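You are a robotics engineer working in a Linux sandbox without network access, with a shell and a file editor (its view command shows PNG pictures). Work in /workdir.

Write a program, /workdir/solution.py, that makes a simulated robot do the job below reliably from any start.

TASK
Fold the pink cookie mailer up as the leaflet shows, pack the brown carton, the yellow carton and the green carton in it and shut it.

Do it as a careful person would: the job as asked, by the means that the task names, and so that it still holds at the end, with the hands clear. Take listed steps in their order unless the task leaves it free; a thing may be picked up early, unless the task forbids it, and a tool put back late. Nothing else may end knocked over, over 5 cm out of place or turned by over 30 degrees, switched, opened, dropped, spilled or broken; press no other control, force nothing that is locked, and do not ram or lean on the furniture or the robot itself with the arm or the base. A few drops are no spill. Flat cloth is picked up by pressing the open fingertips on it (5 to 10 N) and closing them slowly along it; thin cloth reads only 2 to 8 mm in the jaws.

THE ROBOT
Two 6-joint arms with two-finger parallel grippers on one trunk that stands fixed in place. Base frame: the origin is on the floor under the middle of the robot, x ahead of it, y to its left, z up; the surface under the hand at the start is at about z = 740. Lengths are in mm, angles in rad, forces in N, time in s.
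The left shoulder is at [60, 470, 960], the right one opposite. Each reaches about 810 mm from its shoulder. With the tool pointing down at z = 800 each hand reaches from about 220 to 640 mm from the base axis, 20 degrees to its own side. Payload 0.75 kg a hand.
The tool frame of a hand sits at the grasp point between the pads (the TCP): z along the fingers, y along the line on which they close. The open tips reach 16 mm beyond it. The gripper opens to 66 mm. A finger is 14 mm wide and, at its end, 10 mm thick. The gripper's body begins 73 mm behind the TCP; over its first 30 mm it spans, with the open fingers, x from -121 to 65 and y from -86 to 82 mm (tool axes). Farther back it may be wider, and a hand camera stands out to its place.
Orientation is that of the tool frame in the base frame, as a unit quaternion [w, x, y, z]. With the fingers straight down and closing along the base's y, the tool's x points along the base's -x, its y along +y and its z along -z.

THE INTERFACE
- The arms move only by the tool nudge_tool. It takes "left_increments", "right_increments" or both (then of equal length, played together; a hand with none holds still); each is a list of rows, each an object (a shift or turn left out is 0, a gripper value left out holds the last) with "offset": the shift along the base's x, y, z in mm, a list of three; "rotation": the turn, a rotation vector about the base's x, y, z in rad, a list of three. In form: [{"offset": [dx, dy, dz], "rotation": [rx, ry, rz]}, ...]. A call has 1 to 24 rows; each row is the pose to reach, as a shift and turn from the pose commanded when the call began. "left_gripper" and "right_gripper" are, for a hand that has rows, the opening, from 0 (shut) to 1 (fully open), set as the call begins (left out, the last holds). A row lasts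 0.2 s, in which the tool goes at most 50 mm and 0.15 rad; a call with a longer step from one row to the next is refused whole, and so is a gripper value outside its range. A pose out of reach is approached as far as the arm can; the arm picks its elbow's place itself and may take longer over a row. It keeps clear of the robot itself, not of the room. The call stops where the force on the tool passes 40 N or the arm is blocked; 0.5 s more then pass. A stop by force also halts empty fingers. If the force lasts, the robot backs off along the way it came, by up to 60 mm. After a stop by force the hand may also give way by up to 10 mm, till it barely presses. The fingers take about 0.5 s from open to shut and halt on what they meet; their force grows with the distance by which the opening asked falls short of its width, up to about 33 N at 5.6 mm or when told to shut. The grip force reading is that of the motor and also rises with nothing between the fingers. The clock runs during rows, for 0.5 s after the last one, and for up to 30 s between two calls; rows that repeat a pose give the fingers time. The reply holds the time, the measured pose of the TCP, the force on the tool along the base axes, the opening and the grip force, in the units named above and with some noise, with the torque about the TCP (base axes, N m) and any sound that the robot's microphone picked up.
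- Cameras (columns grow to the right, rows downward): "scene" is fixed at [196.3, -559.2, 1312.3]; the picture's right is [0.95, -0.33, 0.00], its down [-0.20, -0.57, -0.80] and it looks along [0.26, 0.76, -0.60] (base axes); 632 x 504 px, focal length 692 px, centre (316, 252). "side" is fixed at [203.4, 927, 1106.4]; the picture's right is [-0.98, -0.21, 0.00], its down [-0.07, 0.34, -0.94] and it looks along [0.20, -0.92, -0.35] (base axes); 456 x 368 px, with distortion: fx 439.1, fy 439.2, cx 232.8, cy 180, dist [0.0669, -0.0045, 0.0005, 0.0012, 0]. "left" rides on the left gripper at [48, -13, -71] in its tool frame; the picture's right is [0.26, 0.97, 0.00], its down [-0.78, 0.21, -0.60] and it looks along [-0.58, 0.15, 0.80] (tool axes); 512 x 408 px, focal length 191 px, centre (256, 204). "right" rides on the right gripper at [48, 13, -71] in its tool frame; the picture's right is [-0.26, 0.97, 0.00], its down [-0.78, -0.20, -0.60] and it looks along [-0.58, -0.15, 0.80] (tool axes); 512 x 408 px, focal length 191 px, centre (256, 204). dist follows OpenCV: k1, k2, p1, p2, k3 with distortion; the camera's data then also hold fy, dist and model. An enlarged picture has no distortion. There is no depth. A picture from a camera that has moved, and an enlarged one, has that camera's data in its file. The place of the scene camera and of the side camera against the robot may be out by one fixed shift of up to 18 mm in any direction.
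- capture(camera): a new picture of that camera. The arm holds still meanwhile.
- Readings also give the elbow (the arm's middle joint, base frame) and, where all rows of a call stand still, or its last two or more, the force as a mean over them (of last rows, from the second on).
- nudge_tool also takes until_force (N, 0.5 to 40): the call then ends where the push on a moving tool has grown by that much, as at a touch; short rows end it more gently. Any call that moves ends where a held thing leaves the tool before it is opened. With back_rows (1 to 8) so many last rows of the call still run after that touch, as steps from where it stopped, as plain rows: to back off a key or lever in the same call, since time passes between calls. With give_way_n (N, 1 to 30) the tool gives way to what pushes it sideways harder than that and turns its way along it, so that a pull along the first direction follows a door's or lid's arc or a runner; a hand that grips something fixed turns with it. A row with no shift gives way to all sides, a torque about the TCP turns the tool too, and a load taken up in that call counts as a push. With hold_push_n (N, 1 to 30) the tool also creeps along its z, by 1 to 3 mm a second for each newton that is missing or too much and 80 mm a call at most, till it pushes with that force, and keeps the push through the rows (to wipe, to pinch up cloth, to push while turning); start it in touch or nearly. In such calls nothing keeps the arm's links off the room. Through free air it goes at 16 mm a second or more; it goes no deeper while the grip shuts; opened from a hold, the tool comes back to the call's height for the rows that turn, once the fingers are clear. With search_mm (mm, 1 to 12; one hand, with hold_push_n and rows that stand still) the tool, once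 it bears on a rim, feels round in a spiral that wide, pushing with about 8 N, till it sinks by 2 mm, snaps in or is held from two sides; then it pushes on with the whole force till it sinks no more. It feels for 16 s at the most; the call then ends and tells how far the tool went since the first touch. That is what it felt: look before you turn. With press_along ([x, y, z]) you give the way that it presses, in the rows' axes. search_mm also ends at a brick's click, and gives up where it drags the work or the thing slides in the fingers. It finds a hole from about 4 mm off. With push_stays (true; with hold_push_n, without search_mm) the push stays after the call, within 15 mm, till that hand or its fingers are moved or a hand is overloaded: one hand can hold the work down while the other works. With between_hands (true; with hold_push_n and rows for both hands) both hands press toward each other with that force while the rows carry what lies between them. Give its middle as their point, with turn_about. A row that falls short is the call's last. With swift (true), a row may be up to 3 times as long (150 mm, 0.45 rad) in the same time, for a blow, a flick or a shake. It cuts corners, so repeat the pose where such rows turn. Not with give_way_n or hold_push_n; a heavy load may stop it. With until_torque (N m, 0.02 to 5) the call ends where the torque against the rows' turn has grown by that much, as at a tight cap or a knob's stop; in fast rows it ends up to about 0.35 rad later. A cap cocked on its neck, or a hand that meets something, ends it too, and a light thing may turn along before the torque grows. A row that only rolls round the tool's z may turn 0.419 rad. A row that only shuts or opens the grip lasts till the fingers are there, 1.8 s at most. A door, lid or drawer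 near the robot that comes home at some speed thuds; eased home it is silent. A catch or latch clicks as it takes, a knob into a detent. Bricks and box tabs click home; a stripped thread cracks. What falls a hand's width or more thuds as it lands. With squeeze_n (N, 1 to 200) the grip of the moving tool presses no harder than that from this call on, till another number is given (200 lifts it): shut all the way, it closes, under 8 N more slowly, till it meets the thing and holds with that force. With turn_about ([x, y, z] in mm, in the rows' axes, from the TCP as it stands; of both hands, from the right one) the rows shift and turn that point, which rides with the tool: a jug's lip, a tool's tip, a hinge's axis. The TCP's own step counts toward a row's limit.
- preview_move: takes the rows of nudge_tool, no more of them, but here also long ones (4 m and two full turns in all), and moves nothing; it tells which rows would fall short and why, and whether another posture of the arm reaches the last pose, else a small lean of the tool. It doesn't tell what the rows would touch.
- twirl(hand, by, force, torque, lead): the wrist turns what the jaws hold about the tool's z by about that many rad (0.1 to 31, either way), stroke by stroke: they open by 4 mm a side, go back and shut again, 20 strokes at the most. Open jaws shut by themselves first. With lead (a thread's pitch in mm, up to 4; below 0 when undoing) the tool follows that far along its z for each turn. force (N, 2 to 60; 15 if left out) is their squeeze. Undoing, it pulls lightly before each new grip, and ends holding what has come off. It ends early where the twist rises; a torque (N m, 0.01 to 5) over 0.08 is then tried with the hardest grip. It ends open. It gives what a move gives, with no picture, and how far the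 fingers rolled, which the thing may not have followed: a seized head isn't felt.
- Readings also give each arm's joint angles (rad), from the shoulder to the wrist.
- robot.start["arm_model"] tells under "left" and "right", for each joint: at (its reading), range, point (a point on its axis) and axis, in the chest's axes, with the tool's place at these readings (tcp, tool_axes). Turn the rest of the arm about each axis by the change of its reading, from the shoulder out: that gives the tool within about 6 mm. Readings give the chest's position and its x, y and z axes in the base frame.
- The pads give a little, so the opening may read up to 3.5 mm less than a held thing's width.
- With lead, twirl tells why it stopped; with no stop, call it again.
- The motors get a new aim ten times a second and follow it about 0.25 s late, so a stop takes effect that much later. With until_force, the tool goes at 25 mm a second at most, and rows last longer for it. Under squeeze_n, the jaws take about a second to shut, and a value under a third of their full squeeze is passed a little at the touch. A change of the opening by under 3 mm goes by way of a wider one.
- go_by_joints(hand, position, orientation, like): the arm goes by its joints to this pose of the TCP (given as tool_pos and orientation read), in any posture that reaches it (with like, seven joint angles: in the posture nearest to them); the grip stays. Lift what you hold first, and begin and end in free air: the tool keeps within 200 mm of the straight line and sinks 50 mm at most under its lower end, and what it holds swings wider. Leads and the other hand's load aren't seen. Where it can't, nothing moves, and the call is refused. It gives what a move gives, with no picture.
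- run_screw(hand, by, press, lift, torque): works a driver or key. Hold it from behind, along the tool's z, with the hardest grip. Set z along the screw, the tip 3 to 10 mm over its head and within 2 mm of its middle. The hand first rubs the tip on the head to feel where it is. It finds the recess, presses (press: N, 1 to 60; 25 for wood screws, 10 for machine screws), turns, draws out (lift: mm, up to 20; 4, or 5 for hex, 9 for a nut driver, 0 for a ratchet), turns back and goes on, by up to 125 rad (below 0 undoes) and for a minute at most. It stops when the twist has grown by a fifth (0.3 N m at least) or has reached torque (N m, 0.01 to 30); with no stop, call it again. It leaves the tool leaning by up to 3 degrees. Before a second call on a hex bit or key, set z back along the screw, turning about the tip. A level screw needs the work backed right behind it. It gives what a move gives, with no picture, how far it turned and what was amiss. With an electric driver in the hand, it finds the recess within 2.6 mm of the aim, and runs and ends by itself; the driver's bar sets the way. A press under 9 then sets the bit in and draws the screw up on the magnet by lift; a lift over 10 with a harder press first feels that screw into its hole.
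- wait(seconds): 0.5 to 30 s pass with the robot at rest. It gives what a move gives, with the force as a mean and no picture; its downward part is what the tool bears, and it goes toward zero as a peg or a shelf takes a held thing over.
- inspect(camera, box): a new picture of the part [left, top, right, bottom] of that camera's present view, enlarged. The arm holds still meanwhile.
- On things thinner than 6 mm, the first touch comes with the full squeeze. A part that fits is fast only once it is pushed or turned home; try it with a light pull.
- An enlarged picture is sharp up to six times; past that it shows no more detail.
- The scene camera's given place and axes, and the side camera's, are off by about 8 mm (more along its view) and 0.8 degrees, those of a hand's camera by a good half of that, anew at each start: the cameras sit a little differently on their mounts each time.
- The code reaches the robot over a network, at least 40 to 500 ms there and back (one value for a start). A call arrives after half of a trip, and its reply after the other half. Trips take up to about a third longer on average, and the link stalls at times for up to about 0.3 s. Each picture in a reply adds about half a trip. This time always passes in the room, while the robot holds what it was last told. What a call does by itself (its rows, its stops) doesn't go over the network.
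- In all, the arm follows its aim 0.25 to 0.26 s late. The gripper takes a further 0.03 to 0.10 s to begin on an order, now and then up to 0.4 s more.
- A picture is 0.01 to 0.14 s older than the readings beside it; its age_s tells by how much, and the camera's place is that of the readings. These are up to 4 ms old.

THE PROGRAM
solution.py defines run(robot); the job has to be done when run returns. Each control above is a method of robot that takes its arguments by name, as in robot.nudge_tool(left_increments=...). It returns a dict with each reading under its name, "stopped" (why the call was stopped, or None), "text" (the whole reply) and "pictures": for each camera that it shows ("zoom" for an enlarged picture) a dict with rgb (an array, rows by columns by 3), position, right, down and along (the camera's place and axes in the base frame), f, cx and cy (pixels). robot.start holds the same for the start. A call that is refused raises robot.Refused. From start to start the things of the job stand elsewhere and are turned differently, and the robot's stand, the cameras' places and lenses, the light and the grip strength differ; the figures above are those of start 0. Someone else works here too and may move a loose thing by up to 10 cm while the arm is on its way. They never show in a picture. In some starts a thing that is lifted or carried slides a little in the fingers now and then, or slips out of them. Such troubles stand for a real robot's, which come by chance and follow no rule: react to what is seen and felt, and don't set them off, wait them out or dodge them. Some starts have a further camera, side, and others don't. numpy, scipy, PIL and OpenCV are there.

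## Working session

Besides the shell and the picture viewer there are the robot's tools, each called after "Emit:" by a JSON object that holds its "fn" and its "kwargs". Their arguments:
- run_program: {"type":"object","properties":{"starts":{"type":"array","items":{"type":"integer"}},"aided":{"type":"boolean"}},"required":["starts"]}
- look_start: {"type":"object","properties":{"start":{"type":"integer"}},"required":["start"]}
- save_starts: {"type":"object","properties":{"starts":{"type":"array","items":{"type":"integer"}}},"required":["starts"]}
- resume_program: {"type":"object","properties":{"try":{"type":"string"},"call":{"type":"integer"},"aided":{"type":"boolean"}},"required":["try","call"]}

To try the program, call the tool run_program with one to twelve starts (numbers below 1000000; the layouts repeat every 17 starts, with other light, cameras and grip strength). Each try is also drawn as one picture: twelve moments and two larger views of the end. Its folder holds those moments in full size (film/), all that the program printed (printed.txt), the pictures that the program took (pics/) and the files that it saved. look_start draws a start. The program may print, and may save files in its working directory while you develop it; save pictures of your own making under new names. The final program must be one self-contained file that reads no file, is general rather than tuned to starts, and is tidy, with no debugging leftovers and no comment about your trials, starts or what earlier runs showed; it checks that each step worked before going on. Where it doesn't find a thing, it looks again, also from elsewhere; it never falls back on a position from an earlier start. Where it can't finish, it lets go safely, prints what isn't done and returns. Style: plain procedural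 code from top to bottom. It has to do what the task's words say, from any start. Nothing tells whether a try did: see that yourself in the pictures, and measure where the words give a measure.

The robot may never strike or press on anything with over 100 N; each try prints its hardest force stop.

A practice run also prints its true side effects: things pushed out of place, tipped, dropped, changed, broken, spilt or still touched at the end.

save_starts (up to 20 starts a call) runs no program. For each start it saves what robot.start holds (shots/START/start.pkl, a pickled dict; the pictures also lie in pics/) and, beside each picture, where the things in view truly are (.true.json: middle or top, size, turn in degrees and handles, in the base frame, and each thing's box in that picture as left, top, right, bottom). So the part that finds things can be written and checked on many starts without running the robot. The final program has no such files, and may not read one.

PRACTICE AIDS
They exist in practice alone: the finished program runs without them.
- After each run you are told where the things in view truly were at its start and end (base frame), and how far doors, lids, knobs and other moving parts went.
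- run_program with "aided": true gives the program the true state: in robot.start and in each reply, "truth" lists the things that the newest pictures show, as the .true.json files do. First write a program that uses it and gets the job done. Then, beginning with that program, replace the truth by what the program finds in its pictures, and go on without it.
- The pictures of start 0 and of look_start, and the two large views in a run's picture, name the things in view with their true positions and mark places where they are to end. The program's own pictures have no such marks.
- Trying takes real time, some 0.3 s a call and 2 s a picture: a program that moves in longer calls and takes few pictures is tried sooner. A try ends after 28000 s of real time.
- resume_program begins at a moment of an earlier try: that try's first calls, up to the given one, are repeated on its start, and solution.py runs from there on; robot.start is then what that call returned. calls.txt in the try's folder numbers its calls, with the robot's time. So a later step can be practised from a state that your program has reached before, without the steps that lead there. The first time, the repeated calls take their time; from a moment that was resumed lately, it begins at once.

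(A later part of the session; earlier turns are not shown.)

```bash
cd /workdir; cat dev/clicks.py; python3 dev/clicks.py '11[1-4]_*' 2>&1 | tail -50
```

```text
import glob,re,sys
for r in sorted(glob.glob('/workdir/runs/'+sys.argv[1])):
    try: t=open(r+'/trace.txt').read()
    except: continue
    for sec in t.split('==== ')[1:]:
        if not sec.startswith('shut_side'): continue
        L=sec.split('\n'); h=L[0].split()[1][0]
        st=[l for l in L if l.startswith('      front')]; tr=[l for l in L if l.startswith('      TRUE')]
        g=lambda k,s:(re.search(rf'\b{k}=(-?\d+)',s) or [0,'?'])[1]
        cl=[l for l in L if 'click_side:' in l.split('<')[0] or 'press_side:' in l.split('<')[0]]
        k=[i for i,l in enumerate(cl) if 'heard' in l]
        if not st or len(cl)<12: continue
        def tip(l): return [float(x) for x in re.search(rf'{h} tip\[(.*?)\]',l)[1].split()]
        def w(l): return re.search(r' w([\d.]+)',l)[1]
        pr=[l for l in cl if 'press_side' in l]
        sq=[l for l in cl if 'click_side' in l and float(w(l))<12]
        rb=[re.search(r'r tip\[(.*?)\]',l)[1].split()[0] for l in L if 'right_back_wall' in l.split('<')[0] and 'r tip' in l]
        tf=[l.split('true')[1] for l in L if l.startswith('      true')]
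        if len(sq)<8 or len(pr)<3 or len(tf)<2: print(r[-11:],h,"odd",len(sq),[i for i in k]); continue
        print(r.split('/')[-1][:11].replace('_start','.'),h,'f%s b%s fe%s be%s'%tuple(g(x,st[0]) for x in('front','back',h+'fe',h+'be')),'click@',[sq.index(cl[i]) if cl[i] in sq else 'P' for i in k],'n',len(sq),'w',w(sq[0]),w(sq[3]),w(sq[5]),w(sq[7]),'v%.0f'%tip(sq[1])[1],'z%.0f-%.0f'%(tip(sq[1])[2],tip(sq[7])[2]),'top%.0f'%tip(pr[2])[2],'rb',','.join(rb[1:]),'du%.0f'%(float(tf[-1].strip(' []').split()[0])-float(tf[0].strip(' []').split()[0])))
111.17 l f85 b72 fe82 be83 click@ [6] n 8 w 8.8 8.8 8.9 9.5 v90 z22-18 top62 rb 47.8,50.4,52.6,54.7 du-3
111.17 r f90 b84 fe85 be84 click@ [8] n 9 w 2.5 9.1 9.7 10.1 v-90 z32-23 top62 rb  du3
111.18 l f85 b74 fe89 be84 click@ [6] n 8 w 8.4 9.0 9.0 9.5 v91 z20-14 top63 rb 47.4,50.7,54.6 du-4
111.18 r f89 b86 fe86 be81 click@ [8] n 10 w 2.5 8.7 8.9 8.9 v-85 z18-19 top60 rb  du4
111.19 l f86 b72 fe86 be84 click@ [5] n 8 w 8.8 9.1 9.2 9.6 v90 z19-12 top62 rb 48.5,51.2,54.6 du2
111.19 r f90 b90 fe90 be84 click@ [8] n 9 w 2.8 8.8 9.5 10.2 v-92 z30-22 top63 rb  du5
111.20 l f84 b73 fe87 be83 click@ [4] n 8 w 8.8 9.0 9.2 9.7 v88 z23-15 top63 rb 49.7,50.8,52.9,54.8 du1
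111.20 r f90 b88 fe85 be82 click@ [8] n 9 w 2.7 9.1 9.4 9.7 v-91 z31-23 top60 rb  du6
111.23 l f87 b74 fe86 be83 click@ [6] n 8 w 8.6 8.9 9.3 9.5 v92 z25-21 top63 rb 51.7,49.9,51.2,54.3 du1
111.23 r f90 b85 fe86 be81 click@ [8] n 9 w 2.7 8.9 9.3 9.3 v-90 z29-22 top64 rb  du4
111.24 l f85 b71 fe86 be81 click@ [6] n 8 w 8.5 9.2 9.4 9.6 v90 z19-13 top61 rb 49.3,51.9,54.2 du-1
111.24 r f90 b86 fe85 be77 click@ [6] n 9 w 2.6 9.0 9.2 9.3 v-92 z23-18 top61 rb  du3
111.27 l f83 b75 fe91 be85 click@ [6] n 8 w 8.7 9.1 9.1 9.8 v90 z18-14 top62 rb 47.6,51.,53.,54.7 du-1
111.27 r f90 b86 fe90 be81 click@ [4] n 8 w 8.6 9.0 9.4 9.6 v-93 z21-13 top62 rb  du1
111.28 l f84 b73 fe93 be82 click@ [5] n 8 w 8.7 8.8 9.5 9.8 v90 z20-11 top60 rb 48.2,51.9,53.6 du-6
111.28 r f90 b85 fe95 be85 click@ [4] n 8 w 8.8 8.8 9.5 9.5 v-94 z22-12 top63 rb  du-1
112.21 l f85 b73 fe88 be84 click@ [5] n 8 w 8.9 8.7 9.0 9.8 v91 z20-14 top62 rb 48.,51.,54.4 du-2
112.21 r f90 b85 fe88 be84 click@ [4] n 8 w 8.3 8.7 8.9 9.6 v-94 z20-8 top63 rb  du0
112.22 l f85 b70 fe86 be81 click@ [] n 16 w 8.5 8.8 9.1 9.1 v89 z24-21 top66 rb 45.9,52.3,53.9 du-9
112.22 l f81 b79 fe85 be79 click@ [] n 16 w 8.2 8.7 9.2 9.3 v90 z22-15 top63 rb 46.9,51.8,54.6 du-3
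112_start25 l odd 7 [6]
112.25 r f90 b88 fe88 be82 click@ [4] n 8 w 9.4 9.2 9.4 9.3 v-93 z19-10 top61 rb  du2
112.26 l f84 b73 fe92 be86 click@ [4] n 8 w 8.5 8.8 9.1 9.6 v92 z28-20 top63 rb 46.3,52.7,54.3 du-1
112.26 r f90 b89 fe90 be79 click@ [16] n 19 w 2.5 9.1 9.1 9.1 v-87 z25-20 top61 rb  du1
112.30 l f84 b72 fe86 be82 click@ [5] n 8 w 8.5 8.8 9.0 9.7 v91 z25-19 top64 rb 51.1,51.8,52.2,54.4 du5
112.30 r f90 b88 fe82 be81 click@ [8] n 9 w 2.3 8.9 9.3 10.0 v-91 z31-21 top62 rb  du3
112.31 l f85 b75 fe88 be86 click@ [5] n 8 w 8.6 9.0 9.6 9.9 v92 z24-18 top63 rb 47.4,50.8,54.3 du-2
112.31 r f90 b87 fe85 be82 click@ [4] n 8 w 8.8 9.3 9.8 9.8 v-92 z21-10 top62 rb  du1
112.33 l f87 b75 fe84 be80 click@ [5] n 8 w 9.6 9.0 9.5 9.3 v92 z26-20 top64 rb 49.8,50.8,53.7 du-3
112.33 r f90 b89 fe87 be84 click@ [4] n 8 w 8.9 8.9 9.5 9.6 v-93 z21-12 top61 rb  du0
114.22 l f88 b70 fe87 be81 click@ [] n 24 w 8.3 8.6 8.8 9.2 v91 z20-13 top65 rb 46.,50.6,53.4 du-12
114.22 l f85 b78 fe86 be82 click@ [] n 24 w 8.4 8.7 9.1 9.0 v91 z21-14 top64 rb 48.1,50.7,53.6 du-6
114.22 l f85 b79 fe86 be80 click@ [] n 24 w 8.4 8.5 8.7 9.2 v90 z22-16 top64 rb 48.8,51.5,52.8,55. du-5
114.29 l f84 b73 fe90 be83 click@ [4] n 8 w 8.7 9.3 9.4 9.5 v91 z21-12 top62 rb 49.5,51.1,53.7 du-5
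114.29 r f90 b86 fe96 be85 click@ [4] n 8 w 8.6 8.8 9.3 9.6 v-93 z22-11 top62 rb  du3
114.36 l f85 b72 fe90 be85 click@ [5] n 8 w 8.6 8.7 9.1 9.7 v90 z18-12 top61 rb 48.2,52.1,52.3,54.2 du1
114.36 r f85 b87 fe93 be85 click@ [4] n 8 w 8.9 8.6 9.5 9.6 v-93 z23-10 top62 rb  du3
114.41 l f82 b69 fe91 be87 click@ [] n 16 w 8.7 8.7 9.6 9.2 v89 z19-11 top60 rb 46.2,52.1,54.1 du-5
114.41 r f90 b83 fe87 be86 click@ [6] n 9 w 2.4 9.2 9.5 9.7 v-90 z34-24 top62 rb  du5
114.44 l f87 b71 fe84 be81 click@ [] n 24 w 8.2 8.5 9.3 9.4 v90 z21-16 top64 rb 47.1,51.2,54.3 du-8
114.44 l f84 b78 fe83 be81 click@ [] n 24 w 8.2 8.4 8.9 9.5 v89 z23-16 top64 rb 45.5,53.1 du-11
114.44 l f84 b79 fe85 be82 click@ [] n 24 w 8.2 8.5 8.9 9.2 v90 z22-17 top64 rb 45.9,51.9,53.9 du-7
114.45 l f83 b75 fe92 be85 click@ [4] n 8 w 8.7 8.9 9.2 9.8 v91 z23-13 top62 rb 48.2,51.7,55.1 du-2
114.45 r f88 b85 fe97 be86 click@ [7] n 9 w 2.8 8.8 9.0 9.6 v-92 z19-17 top62 rb  du6
```

```bash
cd /workdir; for s in 22 44; do echo "#### $s"; awk '/==== shut_side left/{n++} n==2' runs/114_start$s/trace.txt | cut -c1-150 | head -42; grep -A1 "shut_side left" runs/114_start$s/printed.txt | cut -c1-200; done; ls runs/114_start44/pics | sed -n '1,400p' | tail -60 | tr '\n' ' '
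```

```text
#### 22
==== shut_side left
380 t718 pinch_lid:1701<shut_side:1814 r tip[  68.8 -171.   150.5] err[-0.4 -1.4  0.9] F[1.3 0.8 1.2] w49.6 
381 t720 pinch_lid:1702<shut_side:1814 r tip[  66.8 -146.3  102. ] err[-1.5 -1.2  2.4] F[-3.8 -1.8  1.6] w49.6 
384 t723 pinch_lid:1704<shut_side:1814 r tip[ 63.8 -62.3  83.5] err[-1.4 -0.3  1.3] F[-4.1 -3.4  3. ] w49.6 
385 t724 settle:383<pinch_lid:1705 r tip[ 65.  -61.5  82.2] err[-0.2  0.5  0.1] F[-3.5 -2.9  2.9] w49.6 
386 t726 pinch_lid:1706<shut_side:1814 r tip[ 66.7 -61.3  82. ] err[ 1.4  0.6 -0.2] F[-0.2 -0.5  6.9] w2.2 
387 t727 pinch_lid:1708<shut_side:1814 r tip[ 66.5 -61.3  82.3] err[1.2 0.7 0.1] F[ 2.2  1.4 10.2] w2.2 
388 t728 look:1207<pinch_lid:1711 l tip[-48.5 105.3 218.2] err[ 0.7 -0.  -1.7] F[ 3.7 -4.7  0.5] w66.1 
      true [366.1  21.9  -0.2]
      TRUE front=85 back=78 li=72 rfe=91 rbe=85
      front=85 back=78 lfe=86 lbe=82 lo=50 lt=40 li=62 rfe=92 rbe=86 rw=3 [369.   20.6  -0.1]
392 t730 right_back_wall:1720<shut_side:1818 r tip[ 68.9 -59.2  80.9] err[ 0.7 -0.1 -1.1] F[-1.5 -6.  14.8] w2.2 
393 t732 right_back_wall:1721<shut_side:1818 r tip[ 48.1 -58.3  83.8] err[-2.1  0.8  0.1] F[-0.5 -6.6 19.3] w2.2 
394 t733 right_back_wall:1728<shut_side:1818 r tip[ 50.7 -58.3  84.1] err[-4.5  1.5  0.4] F[-2.7 -7.8 20.4] w2.2 
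395 t734 right_back_wall:1728<shut_side:1818 r tip[ 53.6 -58.5  83.5] err[-4.6  1.4 -0.2] F[-2.5 -7.5 18.1] w2.2 
396 t738 roll_side_again:1758<shut_side:1820 l tip[-12.9 148.8 101.4] err[-0.5  1.7 -1.5] F[ 0.4 -0.8  2.3] w44.3 
397 t741 roll_side_again:1759<shut_side:1820 l tip[ -7.4 107.8  49.5] err[-1.5 -4.   6.7] F[-8.2  6.  14.7] w44.4 
398 t744 roll_side_again:1760<shut_side:1820 l tip[-7.5 74.2 47.4] err[-1.4  3.3 -3.7] F[-4.1  6.2  2.3] w44.4 
399 t745 roll_side_again:1761<shut_side:1820 l tip[-5.6 75.3 48.3] err[-0.6  2.3 -1.7] F[-3.5  5.2 -0.2] w52.5 
400 t747 roll_side_again:1762<shut_side:1820 l tip[ 0.1 73.  18.4] err[ 0.6 -1.   0.4] F[-2.7  1.4  3.2] w52.8 
401 t749 click_side:1778<shut_side:1823 l tip[-0.5 81.7 18.4] err[-0.6  1.7 -1.6] F[ 1.6 -1.5 -2. ] w36.2 
402 t750 click_side:1778<shut_side:1823 l tip[-1.3 85.8 21.2] err[-1.3  0.8 -1.8] F[ 3.  -6.6 -1.9] w23.4 
403 t751 click_side:1778<shut_side:1823 l tip[-1.  90.4 20.8] err[-1.   1.3 -5.2] F[ 4.6 -8.5 -4.9] w8.4 
404 t753 click_side:1779<shut_side:1823 l tip[-0.6 90.6 21. ] err[-0.6  1.6 -5. ] F[  6.4 -10.1  11.5] w8.4 
405 t754 click_side:1781<shut_side:1823 l tip[-1.3 91.1 20.5] err[-1.3  2.1 -5.5] F[ 6.3 -7.2 12.5] w8.6 
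       b84f86o90
407 t755 click_side:1782<shut_side:1823 l tip[-1.3 91.1 20.5] err[-1.3  2.1 -3.5] F[ 2.8 -5.3 12.6] w8.7 
408 t756 click_side:1781<shut_side:1823 l tip[-1.1 91.3 20.5] err[-1.1  2.2 -3.5] F[ 3.6 -6.1 13.5] w8.8 
409 t758 click_side:1782<shut_side:1823 l tip[-0.7 91.  20.6] err[-0.7  2.  -0.4] F[ 0.4 -3.1 16. ] w9.1 
410 t759 click_side:1781<shut_side:1823 l tip[-2.  91.6 17. ] err[-2.   2.5 -4. ] F[ 2.3 -5.9 11.5] w9.2 
411 t760 click_side:1782<shut_side:1823 l tip[-2.1 91.9 13.9] err[-2.1  2.8 -4.1] F[ 0.6 -5.2 12. ] w9.0 
412 t761 click_side:1785<shut_side:1823 l tip[-1.2 88.1 15.2] err[-1.2  1.1 -2.8] F[-0.7  0.5 -2.7] w34.3 
413 t763 click_side:1778<shut_side:1823 l tip[-0.9 81.1 18.7] err[-0.9  1.1 -1.3] F[-3.6  4.7  2.1] w36.0 
414 t764 click_side:1778<shut_side:1823 l tip[-0.5 87.  18. ] err[-0.4  1.9 -5. ] F[-2.3  3.   0.7] w24.9 stopped in row 2 (left hand): the held thing
415 t765 click_side:1778<shut_side:1823 l tip[ 0.7 84.2 23.9] err[ 0.6 -0.8  0.9] F[ 2.6 -1.7 -4.9] w22.2 r tip[ 54.  -57.4  83.2] err[-4.3  2.5 -0.5]
416 t766 click_side:1778<shut_side:1823 l tip[ 0.3 89.9 23.6] err[ 0.3  0.8 -2.4] F[ 5.4 -6.1 -8.2] w8.2 
417 t768 click_side:1779<shut_side:1823 l tip[-0.  90.5 22.7] err[-0.1  1.5 -3.3] F[ 3.6 -5.6  9. ] w8.3 
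418 t769 click_side:1781<shut_side:1823 l tip[-0.  90.5 22.7] err[-0.1  1.5 -3.3] F[ 2.6 -3.5  5.2] w8.6 
      86o90 b89f?o90
420 t770 click_side:1782<shut_side:1823 l tip[-0.3 90.8 22.4] err[-0.3  1.8 -1.6] F[ 2.6 -3.2  8.3] w8.6 
421 t773 rock:1768<click_side:1784 r tip[ 51.  -56.5  83.3] err[-7.1  3.4 -0.2] F[5.  2.1 2.1] w2.2 
422 t774 click_side:1781<shut_side:1823 l tip[-2.5 92.1 20. ] err[-2.5  3.  -4. ] F[-0.1 -0.1  4.8] w8.7 
300 t588 rfe=92 rbe=86 [377  17   0] > shut_side left
    b79f86o90 b79f86o90 b81f85o90
379 t707 back=80 lo=51 lt=42 li=64 [366  23   0] > shut_side left
   391 track True li 62/72
--
460 t830 lo=45 lt=83 li=117 [360  25   1] > shut_side left
   541 track True li 91/72
--
541 t951 lo=49 lt=28 li=91 [357  28   1] > shut_side left
END 541 t951 real 03:07+1811 pics 140 cpu 28 | front=85 back=81 lfe=86 lbe=81 lo=49 lt=28 li=91 rfe=92 rbe=86 rt=3 [356.7  27.5   1.4]
#### 44
==== shut_side left
350 t683 pinch_lid:1701<shut_side:1814 r tip[  67.2 -169.6  150.5] err[-2.   0.1  0.9] F[-3.4 -0.7  1.7] w49.4 
351 t684 pinch_lid:1702<shut_side:1814 r tip[  65.4 -145.3  100.7] err[-3.  -0.2  1.2] F[-3.9 -1.7  2.8] w49.4 
354 t687 pinch_lid:1704<shut_side:1814 r tip[ 65.1 -62.4  82.5] err[-0.7 -0.4  0.5] F[-4.9 -2.9  2.5] w49.4 
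355 t688 pinch_lid:1706<shut_side:1814 r tip[ 65.9 -62.   81.7] err[ 0.1 -0.  -0.4] F[-0.6 -0.9  4.9] w2.5 
356 t689 pinch_lid:1708<shut_side:1814 r tip[ 66.2 -62.3  81.6] err[ 0.4 -0.3 -0.5] F[5.6 0.9 9.5] w2.5 
357 t690 look:1207<pinch_lid:1711 l tip[-45.2 106.9 219.6] err[ 0.8 -1.7  0.8] F[ 4.5 -4.  -0.9] w66.1 
      true [369.1  22.1   1. ]
      TRUE front=84 back=78 rfe=86 rbe=82
      front=84 back=78 lfe=83 lbe=81 lo=50 lt=32 li=72 rfe=90 rbe=87 rt=3 [368.6  20.9   1.5]
361 t693 right_back_wall:1720<shut_side:1818 r tip[ 64.5 -61.3  81.6] err[-3.3 -0.   0.3] F[ 0.   0.2 15.3] w2.5 
362 t695 right_back_wall:1721<shut_side:1818 r tip[ 45.5 -60.1  82.5] err[-4.6  1.2 -0.4] F[ 0.6 -4.4 15.8] w2.5 
363 t696 right_back_wall:1728<shut_side:1818 r tip[ 53.1 -61.2  83.3] err[-4.6  1.2  0.3] F[-3.  -5.7 17.9] w2.5 
364 t700 roll_side_again:1758<shut_side:1820 l tip[-11.  146.5 103.2] err[ 1.3 -0.7  0.5] F[ 1.2 -0.   1.6] w44.0 
365 t702 roll_side_again:1759<shut_side:1820 l tip[ -6.4 109.3  48.4] err[-0.5 -2.8  5.9] F[-6.1  4.9 11.4] w44.2 
366 t705 roll_side_again:1760<shut_side:1820 l tip[-7.6 73.8 50. ] err[-1.6  2.9 -1.2] F[-3.3  6.5  1. ] w44.1 
367 t708 roll_side_again:1761<shut_side:1820 l tip[-5.9 74.1 49.4] err[-0.8  1.1 -0.6] F[-3.6  5.3  0.3] w52.5 
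368 t710 roll_side_again:1762<shut_side:1820 l tip[-0.  73.4 19.2] err[ 0.5 -0.7  1.2] F[-3.4  4.7  3. ] w52.5 
369 t711 click_side:1778<shut_side:1823 l tip[ 0.3 78.8 20.1] err[ 0.3 -1.2  0.1] F[ 3.8 -5.4 -2.5] w34.2 
370 t712 click_side:1778<shut_side:1823 l tip[-0.1 84.6 21.2] err[-0.  -0.4 -1.8] F[ 2.7 -5.7 -3.1] w20.2 
371 t714 click_side:1778<shut_side:1823 l tip[ 0.4 89.1 23.1] err[ 0.4  0.1 -2.8] F[ 5.6 -9.3  0.5] w8.2 
372 t715 click_side:1779<shut_side:1823 l tip[ 0.3 89.2 22.7] err[ 0.3  0.2 -3.3] F[  6.4 -10.5  13.7] w8.2 
373 t716 click_side:1781<shut_side:1823 l tip[-0.2 89.9 22.2] err[-0.1  0.9 -3.7] F[ 6.6 -9.8 13.6] w8.4 
       b89f?o90
375 t718 click_side:1782<shut_side:1823 l tip[-0.2 89.9 22.2] err[-0.1  0.9 -1.7] F[ 1.6 -5.  13.4] w8.4 
376 t719 click_side:1781<shut_side:1823 l tip[-0.2 89.9 22.2] err[-0.1  0.9 -1.7] F[ 2.1 -4.9 11.6] w8.8 
377 t720 click_side:1782<shut_side:1823 l tip[ 0.  89.5 22.3] err[0.1 0.5 1.3] F[ 1.6 -3.9 17.6] w8.9 
378 t721 click_side:1781<shut_side:1823 l tip[-0.3 90.2 18.9] err[-0.3  1.1 -2.1] F[ 2.2 -6.1 12.5] w9.4 
379 t722 click_side:1782<shut_side:1823 l tip[-1.  89.9 16.2] err[-0.9  0.8 -1.8] F[ 2.2 -5.7 11.5] w9.5 
380 t723 click_side:1785<shut_side:1823 l tip[-0.9 86.4 16.9] err[-0.9 -0.7 -1.1] F[-0.4  0.6 -3.6] w34.4 
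381 t724 click_side:1778<shut_side:1823 l tip[-0.7 81.1 20.9] err[-0.6  1.1  0.9] F[-2.1  4.4  1.1] w36.4 
382 t726 click_side:1778<shut_side:1823 l tip[-0.3 85.5 21.1] err[-0.2  0.4 -1.9] F[-0.8  1.6  0.6] w24.9 stopped in row 2 (left hand): the held thing
383 t728 click_side:1778<shut_side:1823 l tip[ 1.1 83.7 24. ] err[ 1.1 -1.3  1. ] F[ 1.9 -2.3 -4.9] w22.4 r tip[ 52.8 -59.5  82.7] err[-5.   2.9 -0.2]
384 t729 click_side:1778<shut_side:1823 l tip[ 2.  89.  23.7] err[ 2.  -0.  -2.3] F[ 4.  -5.5 -9.2] w8.5 
385 t730 click_side:1779<shut_side:1823 l tip[ 1.3 89.7 22.8] err[ 1.3  0.7 -3.2] F[ 5.6 -6.4  4.5] w8.5 
386 t731 click_side:1781<shut_side:1823 l tip[ 1.  89.6 22.8] err[ 1.   0.6 -3.2] F[ 4.6 -6.6  5.4] w8.5 
      f?o90 b91f?o90
388 t733 click_side:1782<shut_side:1823 l tip[ 0.8 89.9 22.5] err[ 0.8  0.9 -1.5] F[ 2.6 -3.6  6.2] w8.5 
389 t736 rock:1768<click_side:1784 r tip[ 50.1 -58.6  82.4] err[-7.6  3.9 -0.4] F[6.1 1.5 0.3] w2.3 
390 t737 click_side:1781<shut_side:1823 l tip[-0.8 90.9 21.2] err[-0.8  1.9 -2.8] F[ 3.4 -3.8 11.7] w8.5 
391 t738 click_side:1782<shut_side:1823 l tip[-0.8 90.9 21.2] err[-0.8  1.9  0.2] F[ 0.7 -2.2 14.6] w8.5 
392 t742 rock:1768<click_side:1784 r tip[ 50.1 -58.8  82.4] err[-7.6  3.6 -0.4] F[4.8 0.6 1.5] w2.3 
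267 t546 rfe=87 rbe=84 [377  20   0] > shut_side left
    b81f85o90 b81f85o90 b84f?o90
349 t674 back=79 lo=50 lt=34 li=76 rt=3 [368  22   2] > shut_side left
   428 track True lt 84/40 li 27/71
--
428 t797 lo=46 lt=84 li=27 [357  25   2] > shut_side left
   508 track True lt 30/40 li 81/71
--
508 t916 lo=50 lt=30 li=81 [349  26   4] > shut_side left
END 508 t916 real 03:07+1713 pics 125 cpu 21 | front=85 back=80 lfe=85 lbe=82 lo=50 lt=30 li=81 rfe=87 rbe=83 rt=5 [348.8  26.1   3.7]
350_side.json 350_side.png 366_side.json 366_side.png 389_zoom.json 389_zoom.png 391_zoom.json 391_zoom.png 392_zoom.json 392_zoom.png 393_zoom.json 393_zoom.png 396_zoom.json 396_zoom.png 397_zoom.json 397_zoom.png 402_zoom.json 402_zoom.png 403_zoom.json 403_zoom.png 404_zoom.json 404_zoom.png 419_side.json 419_side.png 432_side.json 432_side.png 449_side.json 449_side.png 472_zoom.json 472_zoom.png 473_zoom.json 473_zoom.png 474_zoom.json 474_zoom.png 475_zoom.json 475_zoom.png 478_zoom.json 478_zoom.png 479_zoom.json 479_zoom.png 484_zoom.json 484_zoom.png 485_zoom.json 485_zoom.png 486_zoom.json 486_zoom.png 502_side.json 502_side.png 515_side.json 515_side.png 532_side.json 532_side.png 554_zoom.json 554_zoom.png 555_zoom.json 555_zoom.png 556_zoom.json 556_zoom.png 557_zoom.json 557_zoom.png 
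```

```bash
cd /workdir; cat f/p4_look.py
```

```text
# ---------------------------------------------------------------- fitting the mailer to pictures
#
# A shape is the mailer's x, y and yaw, followed by the angles of its folds.

NAMES = list(PANELS)
OUTLINES = [np.array(panel[3]) for panel in PANELS.values()]
CORNERS = np.array([(*corner, CARD / 2) for outline in OUTLINES for corner in outline])
CORNER_PANELS = np.array([i for i, outline in enumerate(OUTLINES) for _ in outline])
FOLD_RANGES = np.array([(-45 if "ear" in name else -3, 93 if name.split()[-1] in ("back", "lid", "outer") else 125)
                        for name in NAMES])
ROLLS = ((0, 0), (15, 8), (33, 68), (55, 25), (50, 95), (70, 110), (92, 87), (97, 45))
SIDE_STATES = [(outer, *roll) for outer in (0, 15, 30, 41, 48, 55, 70, 90) for roll in ROLLS]
LID_STATES = ([(lid, 88 + (90 - lid) * k) for lid in range(60, 91, 2) for k in (0.5, 0.75)]
              + [(lid, tuck) for lid in range(10, 61, 5) for tuck in (56, 67)])
EDGES = panel_edges(6)
EDGE_PANELS = np.array([NAMES.index(edge[0]) for edge in EDGES])
EDGE_POINTS, EDGE_NORMALS, EDGE_KINDS = (np.array([edge[i] for edge in EDGES]) for i in (1, 2, 3))


def hangs_on(name, other):
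    return name is not None and (name == other or hangs_on(PANELS[name][0], other))


HANGS_ON = np.array([[hangs_on(name, other) for other in NAMES] for name in NAMES])


def draw_blank():
    """A map of the flat blank, 1 mm to the cell with the origin at (300, 300): each cell's panel, or -1."""
    cells = np.full((600, 600), -1, np.int16)
    for i, outline in enumerate(OUTLINES):
        cv2.fillPoly(cells, [np.round(outline + 300).astype(np.int32)], i)
    return cells


BLANK = draw_blank()


def shape_now():
    return np.r_[frame(), [job.angles[name] for name in NAMES[1:]]]


def unfold(shape):
    """The turns and shifts that take the panels from the flat blank to their places in the base frame."""
    turns, shifts = map(np.array, zip(*panel_frames(dict(zip(NAMES[1:], shape[3:]))).values()))
    return rz(shape[2]) @ turns, shifts @ rz(shape[2]).T + vec(*shape[:2], TABLE)


def prepare(view):
    """Adds to a view what the fit needs: where it shows card, and the tones whose steps are edges."""
    pink, hidden = pinkness(view["rgb"]), robot_mask(view)
    plain, card = np.median(pink[pink < 0.045]), np.median(np.r_[pink[pink > 0.06], 0.1])
    pink = (pink - plain) / (card - plain)
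    hidden *= cv2.blur(pink, (3, 3)) < 0.45
    grey = np.log(cv2.GaussianBlur(view["rgb"].astype(np.float32).mean(2), (0, 0), 0.7) + 10)
    view["card"] = (np.clip(5 * pink - 2.2, -1, 1) * (1 - hidden)).astype(np.float32)
    view["coarse"] = cv2.resize(view["card"], None, fx=0.5, fy=0.5, interpolation=cv2.INTER_AREA)
    view["tones"] = np.dstack([np.minimum(pink, 0.9), grey, hidden]).astype(np.float32)
    view["scale"] = norm(view["position"] - to_base((0, 0, 30))) / view["f"]


def cover(view, turns, shifts):
    """The area of card less the area of anything else that a picture shows within the mailer's outline."""
    mask = np.zeros(view["coarse"].shape, np.uint8)
    pixels = project(view, np.einsum("nij,nj->ni", turns[CORNER_PANELS], CORNERS) + shifts[CORNER_PANELS])
    pixels = np.clip(4 * pixels - 4, -1e5, 1e5).astype(np.int32)
    for panel in range(len(NAMES)):
        cv2.fillPoly(mask, [pixels[CORNER_PANELS == panel]], 1, shift=3)
    return cv2.mean(view["coarse"], mask)[0] * cv2.countNonZero(mask) * 4 * view["scale"] ** 2


def edges_in_sight(view, turns, shifts, wanted):
    """The wanted edge points that a camera has in sight: their panels, places, pixels and normals."""
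    eyes = np.einsum("pi,pij->pj", view["position"] - shifts, turns)
    panels, flat, outward = EDGE_PANELS[wanted], EDGE_POINTS[wanted], EDGE_NORMALS[wanted]
    inside = eyes[panels, 2] > CARD / 2
    flat[:, 2] = CARD * inside
    points = np.einsum("nij,nj->ni", turns[panels], flat) + shifts[panels]
    local = (points - shifts[:, None]) @ turns
    rays = eyes[:, None] - local
    share = (CARD / 2 - local[..., 2]) / (rays[..., 2] + 1e-9)
    cells = np.clip(local[..., :2] + share[..., None] * rays[..., :2] + 300.5, 0, 599).astype(int)
    covered = (BLANK[cells[..., 1], cells[..., 0]] == np.arange(len(NAMES))[:, None]) & (share > 0.002)
    steep = np.abs(eyes[:, 2]) > 0.1 * np.linalg.norm(view["position"] - job.origin)
    kinds = EDGE_KINDS[wanted]
    ok = ~covered.any(0) & steep[panels] & (kinds != "slit") & ((kinds == "rim") | ~inside)
    outward = np.einsum("nij,nj->ni", turns[panels], outward)[ok]
    panels, points = panels[ok], points[ok]
    pixels, normals = edge_normals(view, points, np.cross(outward, turns[panels, :, 2]), outward)
    ok = in_view(view, pixels)
    return panels[ok], points[ok], pixels[ok], normals[ok]


def edge_matches(view, pixels, normals, span):
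    """The best edge within span mm along each normal: its offset in pixels, and its strength from -1 to 1."""
    steps = np.arange(-round(span / view["scale"]) - 2, round(span / view["scale"]) + 3)
    pink, grey, hidden = sample(view["tones"], pixels[:, None] + normals[:, None] * steps[:, None]).transpose(2, 0, 1)
    strength = np.clip(pink[:, :-2] - pink[:, 2:], 0, None) / 0.3
    strength += np.minimum(np.abs(grey[:, :-2] - grey[:, 2:]) / 0.12, 1)
    strength *= np.clip(3 * pink[:, :-2] - 0.5, 0, 1) * (1 - 0.3 * np.abs(steps[1:-1]) / steps[-2])
    rows, best = np.arange(len(pixels)), strength[:, 1:-1].argmax(1) + 1
    before, peak, after = (strength[rows, best + k] for k in (-1, 0, 1))
    offset = steps[1:-1][best] + np.clip((after - before) / (2 * (2 * peak - before - after) + 1e-6), -0.5, 0.5)
    return offset, np.clip(2 * peak - 1, -1, 1) * (hidden.max(1) < 0.5)


def fit_of(views, shape, panel=0):
    """How well a shape suits the pictures, by its outline and by the edges that hang on one panel."""
    turns, shifts = unfold(shape)
    total = 0
    for view in views:
        _, _, pixels, normals = edges_in_sight(view, turns, shifts, HANGS_ON[EDGE_PANELS, panel])
        total += cover(view, turns, shifts)
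        if len(pixels):
            total += 24 * edge_matches(view, pixels, normals, 2.5)[1].sum()
    return total


def search_pose(views, shape):
    """The shape moved to where most of its panels fall on card in the pictures."""
    rows, columns = np.nonzero(BLANK[::17, ::17] >= 0)
    panels, flat = BLANK[::17, ::17][rows, columns], np.c_[columns * 17 - 300, rows * 17 - 300, 0 * rows]
    turns, shifts = unfold(np.r_[0, 0, 0, shape[3:]])
    points = np.einsum("nij,nj->ni", turns[panels], flat) + shifts[panels]
    pose = shape[:3]
    for step, count, turn, turn_count in ((20, 6, 10, 4), (6, 3, 3, 3), (2.5, 2, 1.2, 2)):
        ticks = step * np.arange(-count, count + 1)
        places = pose[:2] + np.array(list(itertools.product(ticks, ticks)))
        found = []
        for yaw in pose[2] + turn * np.arange(-turn_count, turn_count + 1):
            moved = points @ rz(yaw).T + np.c_[places, np.zeros(len(places))][:, None]
            scores = -0.02 * np.linalg.norm(places - shape[:2], axis=1)
            for view in views:
                pixels = project(view, moved)
                scores = scores + ((sample(view["card"], pixels) - 0.4) * in_view(view, pixels)).sum(1)
            found.append((scores.max(), *places[scores.argmax()], yaw))
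        pose = np.array(max(found)[1:])
    return np.r_[pose, shape[3:]]


def scan_fold(views, shape, panel, expected, angles):
    """The shape with a run of folds at the angles that suit best; leaving the expected ones has to be earned."""
    folds = slice(panel + 2, panel + 2 + len(angles[0]))
    trials = [np.r_[shape[:folds.start], a, shape[folds.stop:]] for a in (shape[folds], expected[folds], *angles)]
    stake = 100 if NAMES[panel] in job.changed else 550
    return max(trials, key=lambda trial: fit_of(views, trial, panel)
               - stake * min(1, np.abs(trial - expected)[folds].max() / 15))


def support(views, shape):
    """For each panel: how many points of its edges and of those that hang on it do show, and how many don't."""
    turns, shifts = unfold(shape)
    shown, missing = np.zeros((2, len(NAMES)))
    for view in views:
        panels, _, pixels, normals = edges_in_sight(view, turns, shifts, EDGE_PANELS >= 0)
        if len(panels):
            strength = edge_matches(view, pixels, normals, 3)[1]
            shown += (strength > 0) @ HANGS_ON[panels].astype(int)
            missing += (strength < 0) @ HANGS_ON[panels].astype(int)
    return shown, missing


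def refine(views, shape, spans=(9, 6, 4, 2.5, 2.5)):
    """Draws a shape onto the edges near it; each camera may look a little aside."""
    start, count = shape, len(shape)
    spread = np.r_[20, 20, 10, np.full(count - 3, 5)]
    spread = np.r_[spread, np.repeat([0.4 if view["name"] in HANDS else 2.5 for view in views], 2)]
    x = np.r_[shape, np.zeros(2 * len(views))]
    for span in spans:
        turns, shifts = unfold(x[:count])
        axes = np.array([UP] + [turn @ vec(*PANELS[name][2], 0) for name, turn in zip(NAMES[1:], turns[1:])])
        pivots = np.array([shifts[0]] + [turn @ vec(*PANELS[name][1], CARD / 2) + shift
                                         for name, turn, shift in zip(NAMES[1:], turns[1:], shifts[1:])])
        slopes, misses = [], []
        for i, view in enumerate(views):
            panels, points, pixels, normals = edges_in_sight(view, turns, shifts, EDGE_PANELS >= 0)
            if len(panels):
                aside = slice(count + 2 * i, count + 2 * i + 2)
                offset, strength = edge_matches(view, pixels + x[aside] / view["scale"], normals, span)
                gain = np.einsum("knj,nj->nk", project(view, points + np.eye(3)[:, None]) - pixels, normals)
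                swings = np.radians(np.cross(axes, points[:, None] - pivots)) * HANGS_ON[panels, :, None]
                slope = np.zeros((len(panels), len(x)))
                slope[:, :count] = np.c_[gain[:, :2], np.einsum("npk,nk->np", swings, gain)] * view["scale"]
                slope[:, aside] = normals
                slopes.append(slope[strength > 0])
                misses.append(offset[strength > 0] * view["scale"])
        if not slopes:
            break
        slope, miss, step = np.vstack(slopes), np.concatenate(misses), np.zeros(len(x))
        for _ in range(4):
            weight = 0.3 / (1 + ((miss - slope @ step) / (span / 3)) ** 2) ** 2
            step = np.linalg.solve(slope.T * weight @ slope + np.diag(spread ** -2.0), slope.T * weight @ miss
                                   + (np.r_[start, np.zeros(2 * len(views))] - x) / spread ** 2)
        x = x + step
        x[3:count] = np.clip(x[3:count], *FOLD_RANGES[1:].T)
    return x[:count]


def best_place(views, shape):
    """The shape refined where it is, or at another place if it suits badly there."""
    trials = [refine(views, shape)]
    shown, missing = support(views, trials[0])
    if shown[0] < 4 * missing[0] + 20:
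        trials.append(refine(views, search_pose(views, shape)))
    return max(trials, key=lambda trial: fit_of(views, trial))


def fit_mailer(views, busy):
    """The shape that the pictures show; with a busy hand in the way, only folds just worked on may jump."""
    expected = shape_now()
    shape = best_place(views, expected)
    for turn in range(3):
        before = shape.copy()
        shown, missing = support(views, shape)
        for panel, name in list(enumerate(NAMES))[1:]:
            side, _, part = name.partition(" ")
            outer = shape[NAMES.index(side + " outer") + 2] if part else 0
            if part in ("top", "inner", "front ear", "back ear") and outer > 78:
                shape[panel + 2] = 90
            elif "ear" in part and outer > 30:
                shape[panel + 2] = expected[panel + 2]
            elif busy and name not in job.changed:
                continue
            elif missing[panel] > 0.3 * shown[panel] + 2 or name in job.changed and turn == 0:
                if name.endswith("outer"):
                    shape = scan_fold(views, shape, panel, expected, SIDE_STATES)
                if name == "lid" and job.lowered:
                    shape = scan_fold(views, shape, panel, expected, LID_STATES)
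                shape = scan_fold(views, shape, panel, expected, np.arange(*FOLD_RANGES[panel], 6)[:, None])
                shown, missing = support(views, shape)
        if np.abs(shape - before).max() < 4:
            break
        shape = best_place(views, shape)
    return refine(views, shape, (4, 2.5, 2.5))


# ---------------------------------------------------------------- looking at the mailer

def viewpoint(hand, busy=False):
    """A pose from which a hand's camera has a free view of the mailer; busy: the other hand is at work."""
    s, other = SIDE[hand], OTHER[hand]
    place, axes, _ = arms[other].aim
    obstacles = hand_points(other, arms[other].opening) @ axes.T + place + (0 if busy else 1000 * UP)
    for turn, lean, distance in ((35, 30, 300), (20, 35, 310), (0, 38, 320), (-20, 38, 320), (0, 45, 370)):
        axes = rz(s * turn) @ tool_axes(hand, 0, lean, -90)
        ray = rz(s * turn) @ vec(0, -s * sin(lean + 13), -cos(lean + 13))
        pose = (to_base((10, 0, 50)) - distance * ray - axes @ arms[hand].mount[0], axes, ZERO)
        q = posture(hand, *pose[:2])
        if q is not None and q[4] > 0.35 and room(hand, pose, OPEN, obstacles) > 45:
            return pose
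    return parked(hand)


def expect(angles):
    job.angles.update(angles)
    job.changed.update(angles)


def views_of_mailer(cameras):
    points = mailer_points()
    points = np.vstack([points + 25 * way for way in np.vstack([np.eye(3), -np.eye(3)])])
    views = [picture(name, points) for name in cameras]
    return [view for view in views if view]


def track(views, busy):
    """Takes the mailer's shape from the pictures; tells whether they show it well, and about where expected."""
    for view in views:
        prepare(view)
    shape = fit_mailer(views, busy)
    shown, missing = support(views, shape)
    if shown[0] < 1.5 * missing[0] + 40:
        return False
    near = distance_from(shape[:3]) < 45
    set_frame(*shape[:3])
    job.angles.update(zip(NAMES[1:], shape[3:]))
    if near:
        job.changed = set()
    return near


def look(hands=HANDS):
    """Finds how the mailer stands; where it isn't found, the next pictures take in the whole table."""
    cameras = [name for name in job.trusted if name in hands or name not in HANDS]
    busy = len(hands) == 1
    for turn in range(4):
        swing({hand: viewpoint(hand, busy) for hand in hands}, {hand: OPEN for hand in hands})
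        if track([picture(name) for name in cameras] if turn % 2 else views_of_mailer(cameras), busy and turn < 2):
            return
    need(False, "the mailer isn't to be seen as expected")


def confirm(hand):
    """A quick look that the mailer hasn't been moved while the hand was on its way."""
    views = views_of_mailer([hand, "scene"])
    for view in views:
        prepare(view)
    shape = best_place(views, shape_now())
    shown, missing = support(views, shape)
    need(distance_from(shape[:3]) < 14 or shown[0] < 3 * missing[0] + 40, "the mailer has been moved")
```

```bash
cd /workdir; ls runs/114_start44/ runs/114_start44/film; cat runs/114_start44/calls.txt | sed -n '370,380p' | cut -c1-200; python3 - <<'E'
from PIL import Image
ims=[Image.open(f'/workdir/runs/114_start44/pics/{n}_side.png').crop((120,80,360,280)).resize((720,600),Image.LANCZOS) for n in (333,419)] if False else None
import glob
print([g.split('/')[-1] for g in sorted(glob.glob('/workdir/runs/114_start44/pics/*side.png'))])
E
```

```text
runs/114_start44/:
calls.txt
film
film.png
looks.pkl
pics
printed.txt
solution.py
state_0.pkl
state_116.pkl
state_189.pkl
state_207.pkl
state_237.pkl
state_267.pkl
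state_349.pkl
state_428.pkl
state_508.pkl
state_56.pkl
state_76.pkl
state_97.pkl
trace.txt

runs/114_start44/film:
00_0s.png
01_40s.png
02_70s.png
03_121s.png
04_153s.png
05_224s.png
06_282s.png
07_392s.png
08_488s.png
09_675s.png
10_789s.png
11_917s.png
370 712.1 s nudge_tool
371 713.5 s nudge_tool
372 715.0 s nudge_tool
373 716.5 s nudge_tool
374 716.7 s capture
375 717.7 s nudge_tool
376 718.6 s nudge_tool
377 719.8 s nudge_tool
378 720.7 s nudge_tool
379 721.8 s nudge_tool
380 723.2 s nudge_tool
['000_side.png', '336_side.png', '350_side.png', '366_side.png', '419_side.png', '432_side.png', '449_side.png', '502_side.png', '515_side.png', '532_side.png']
```

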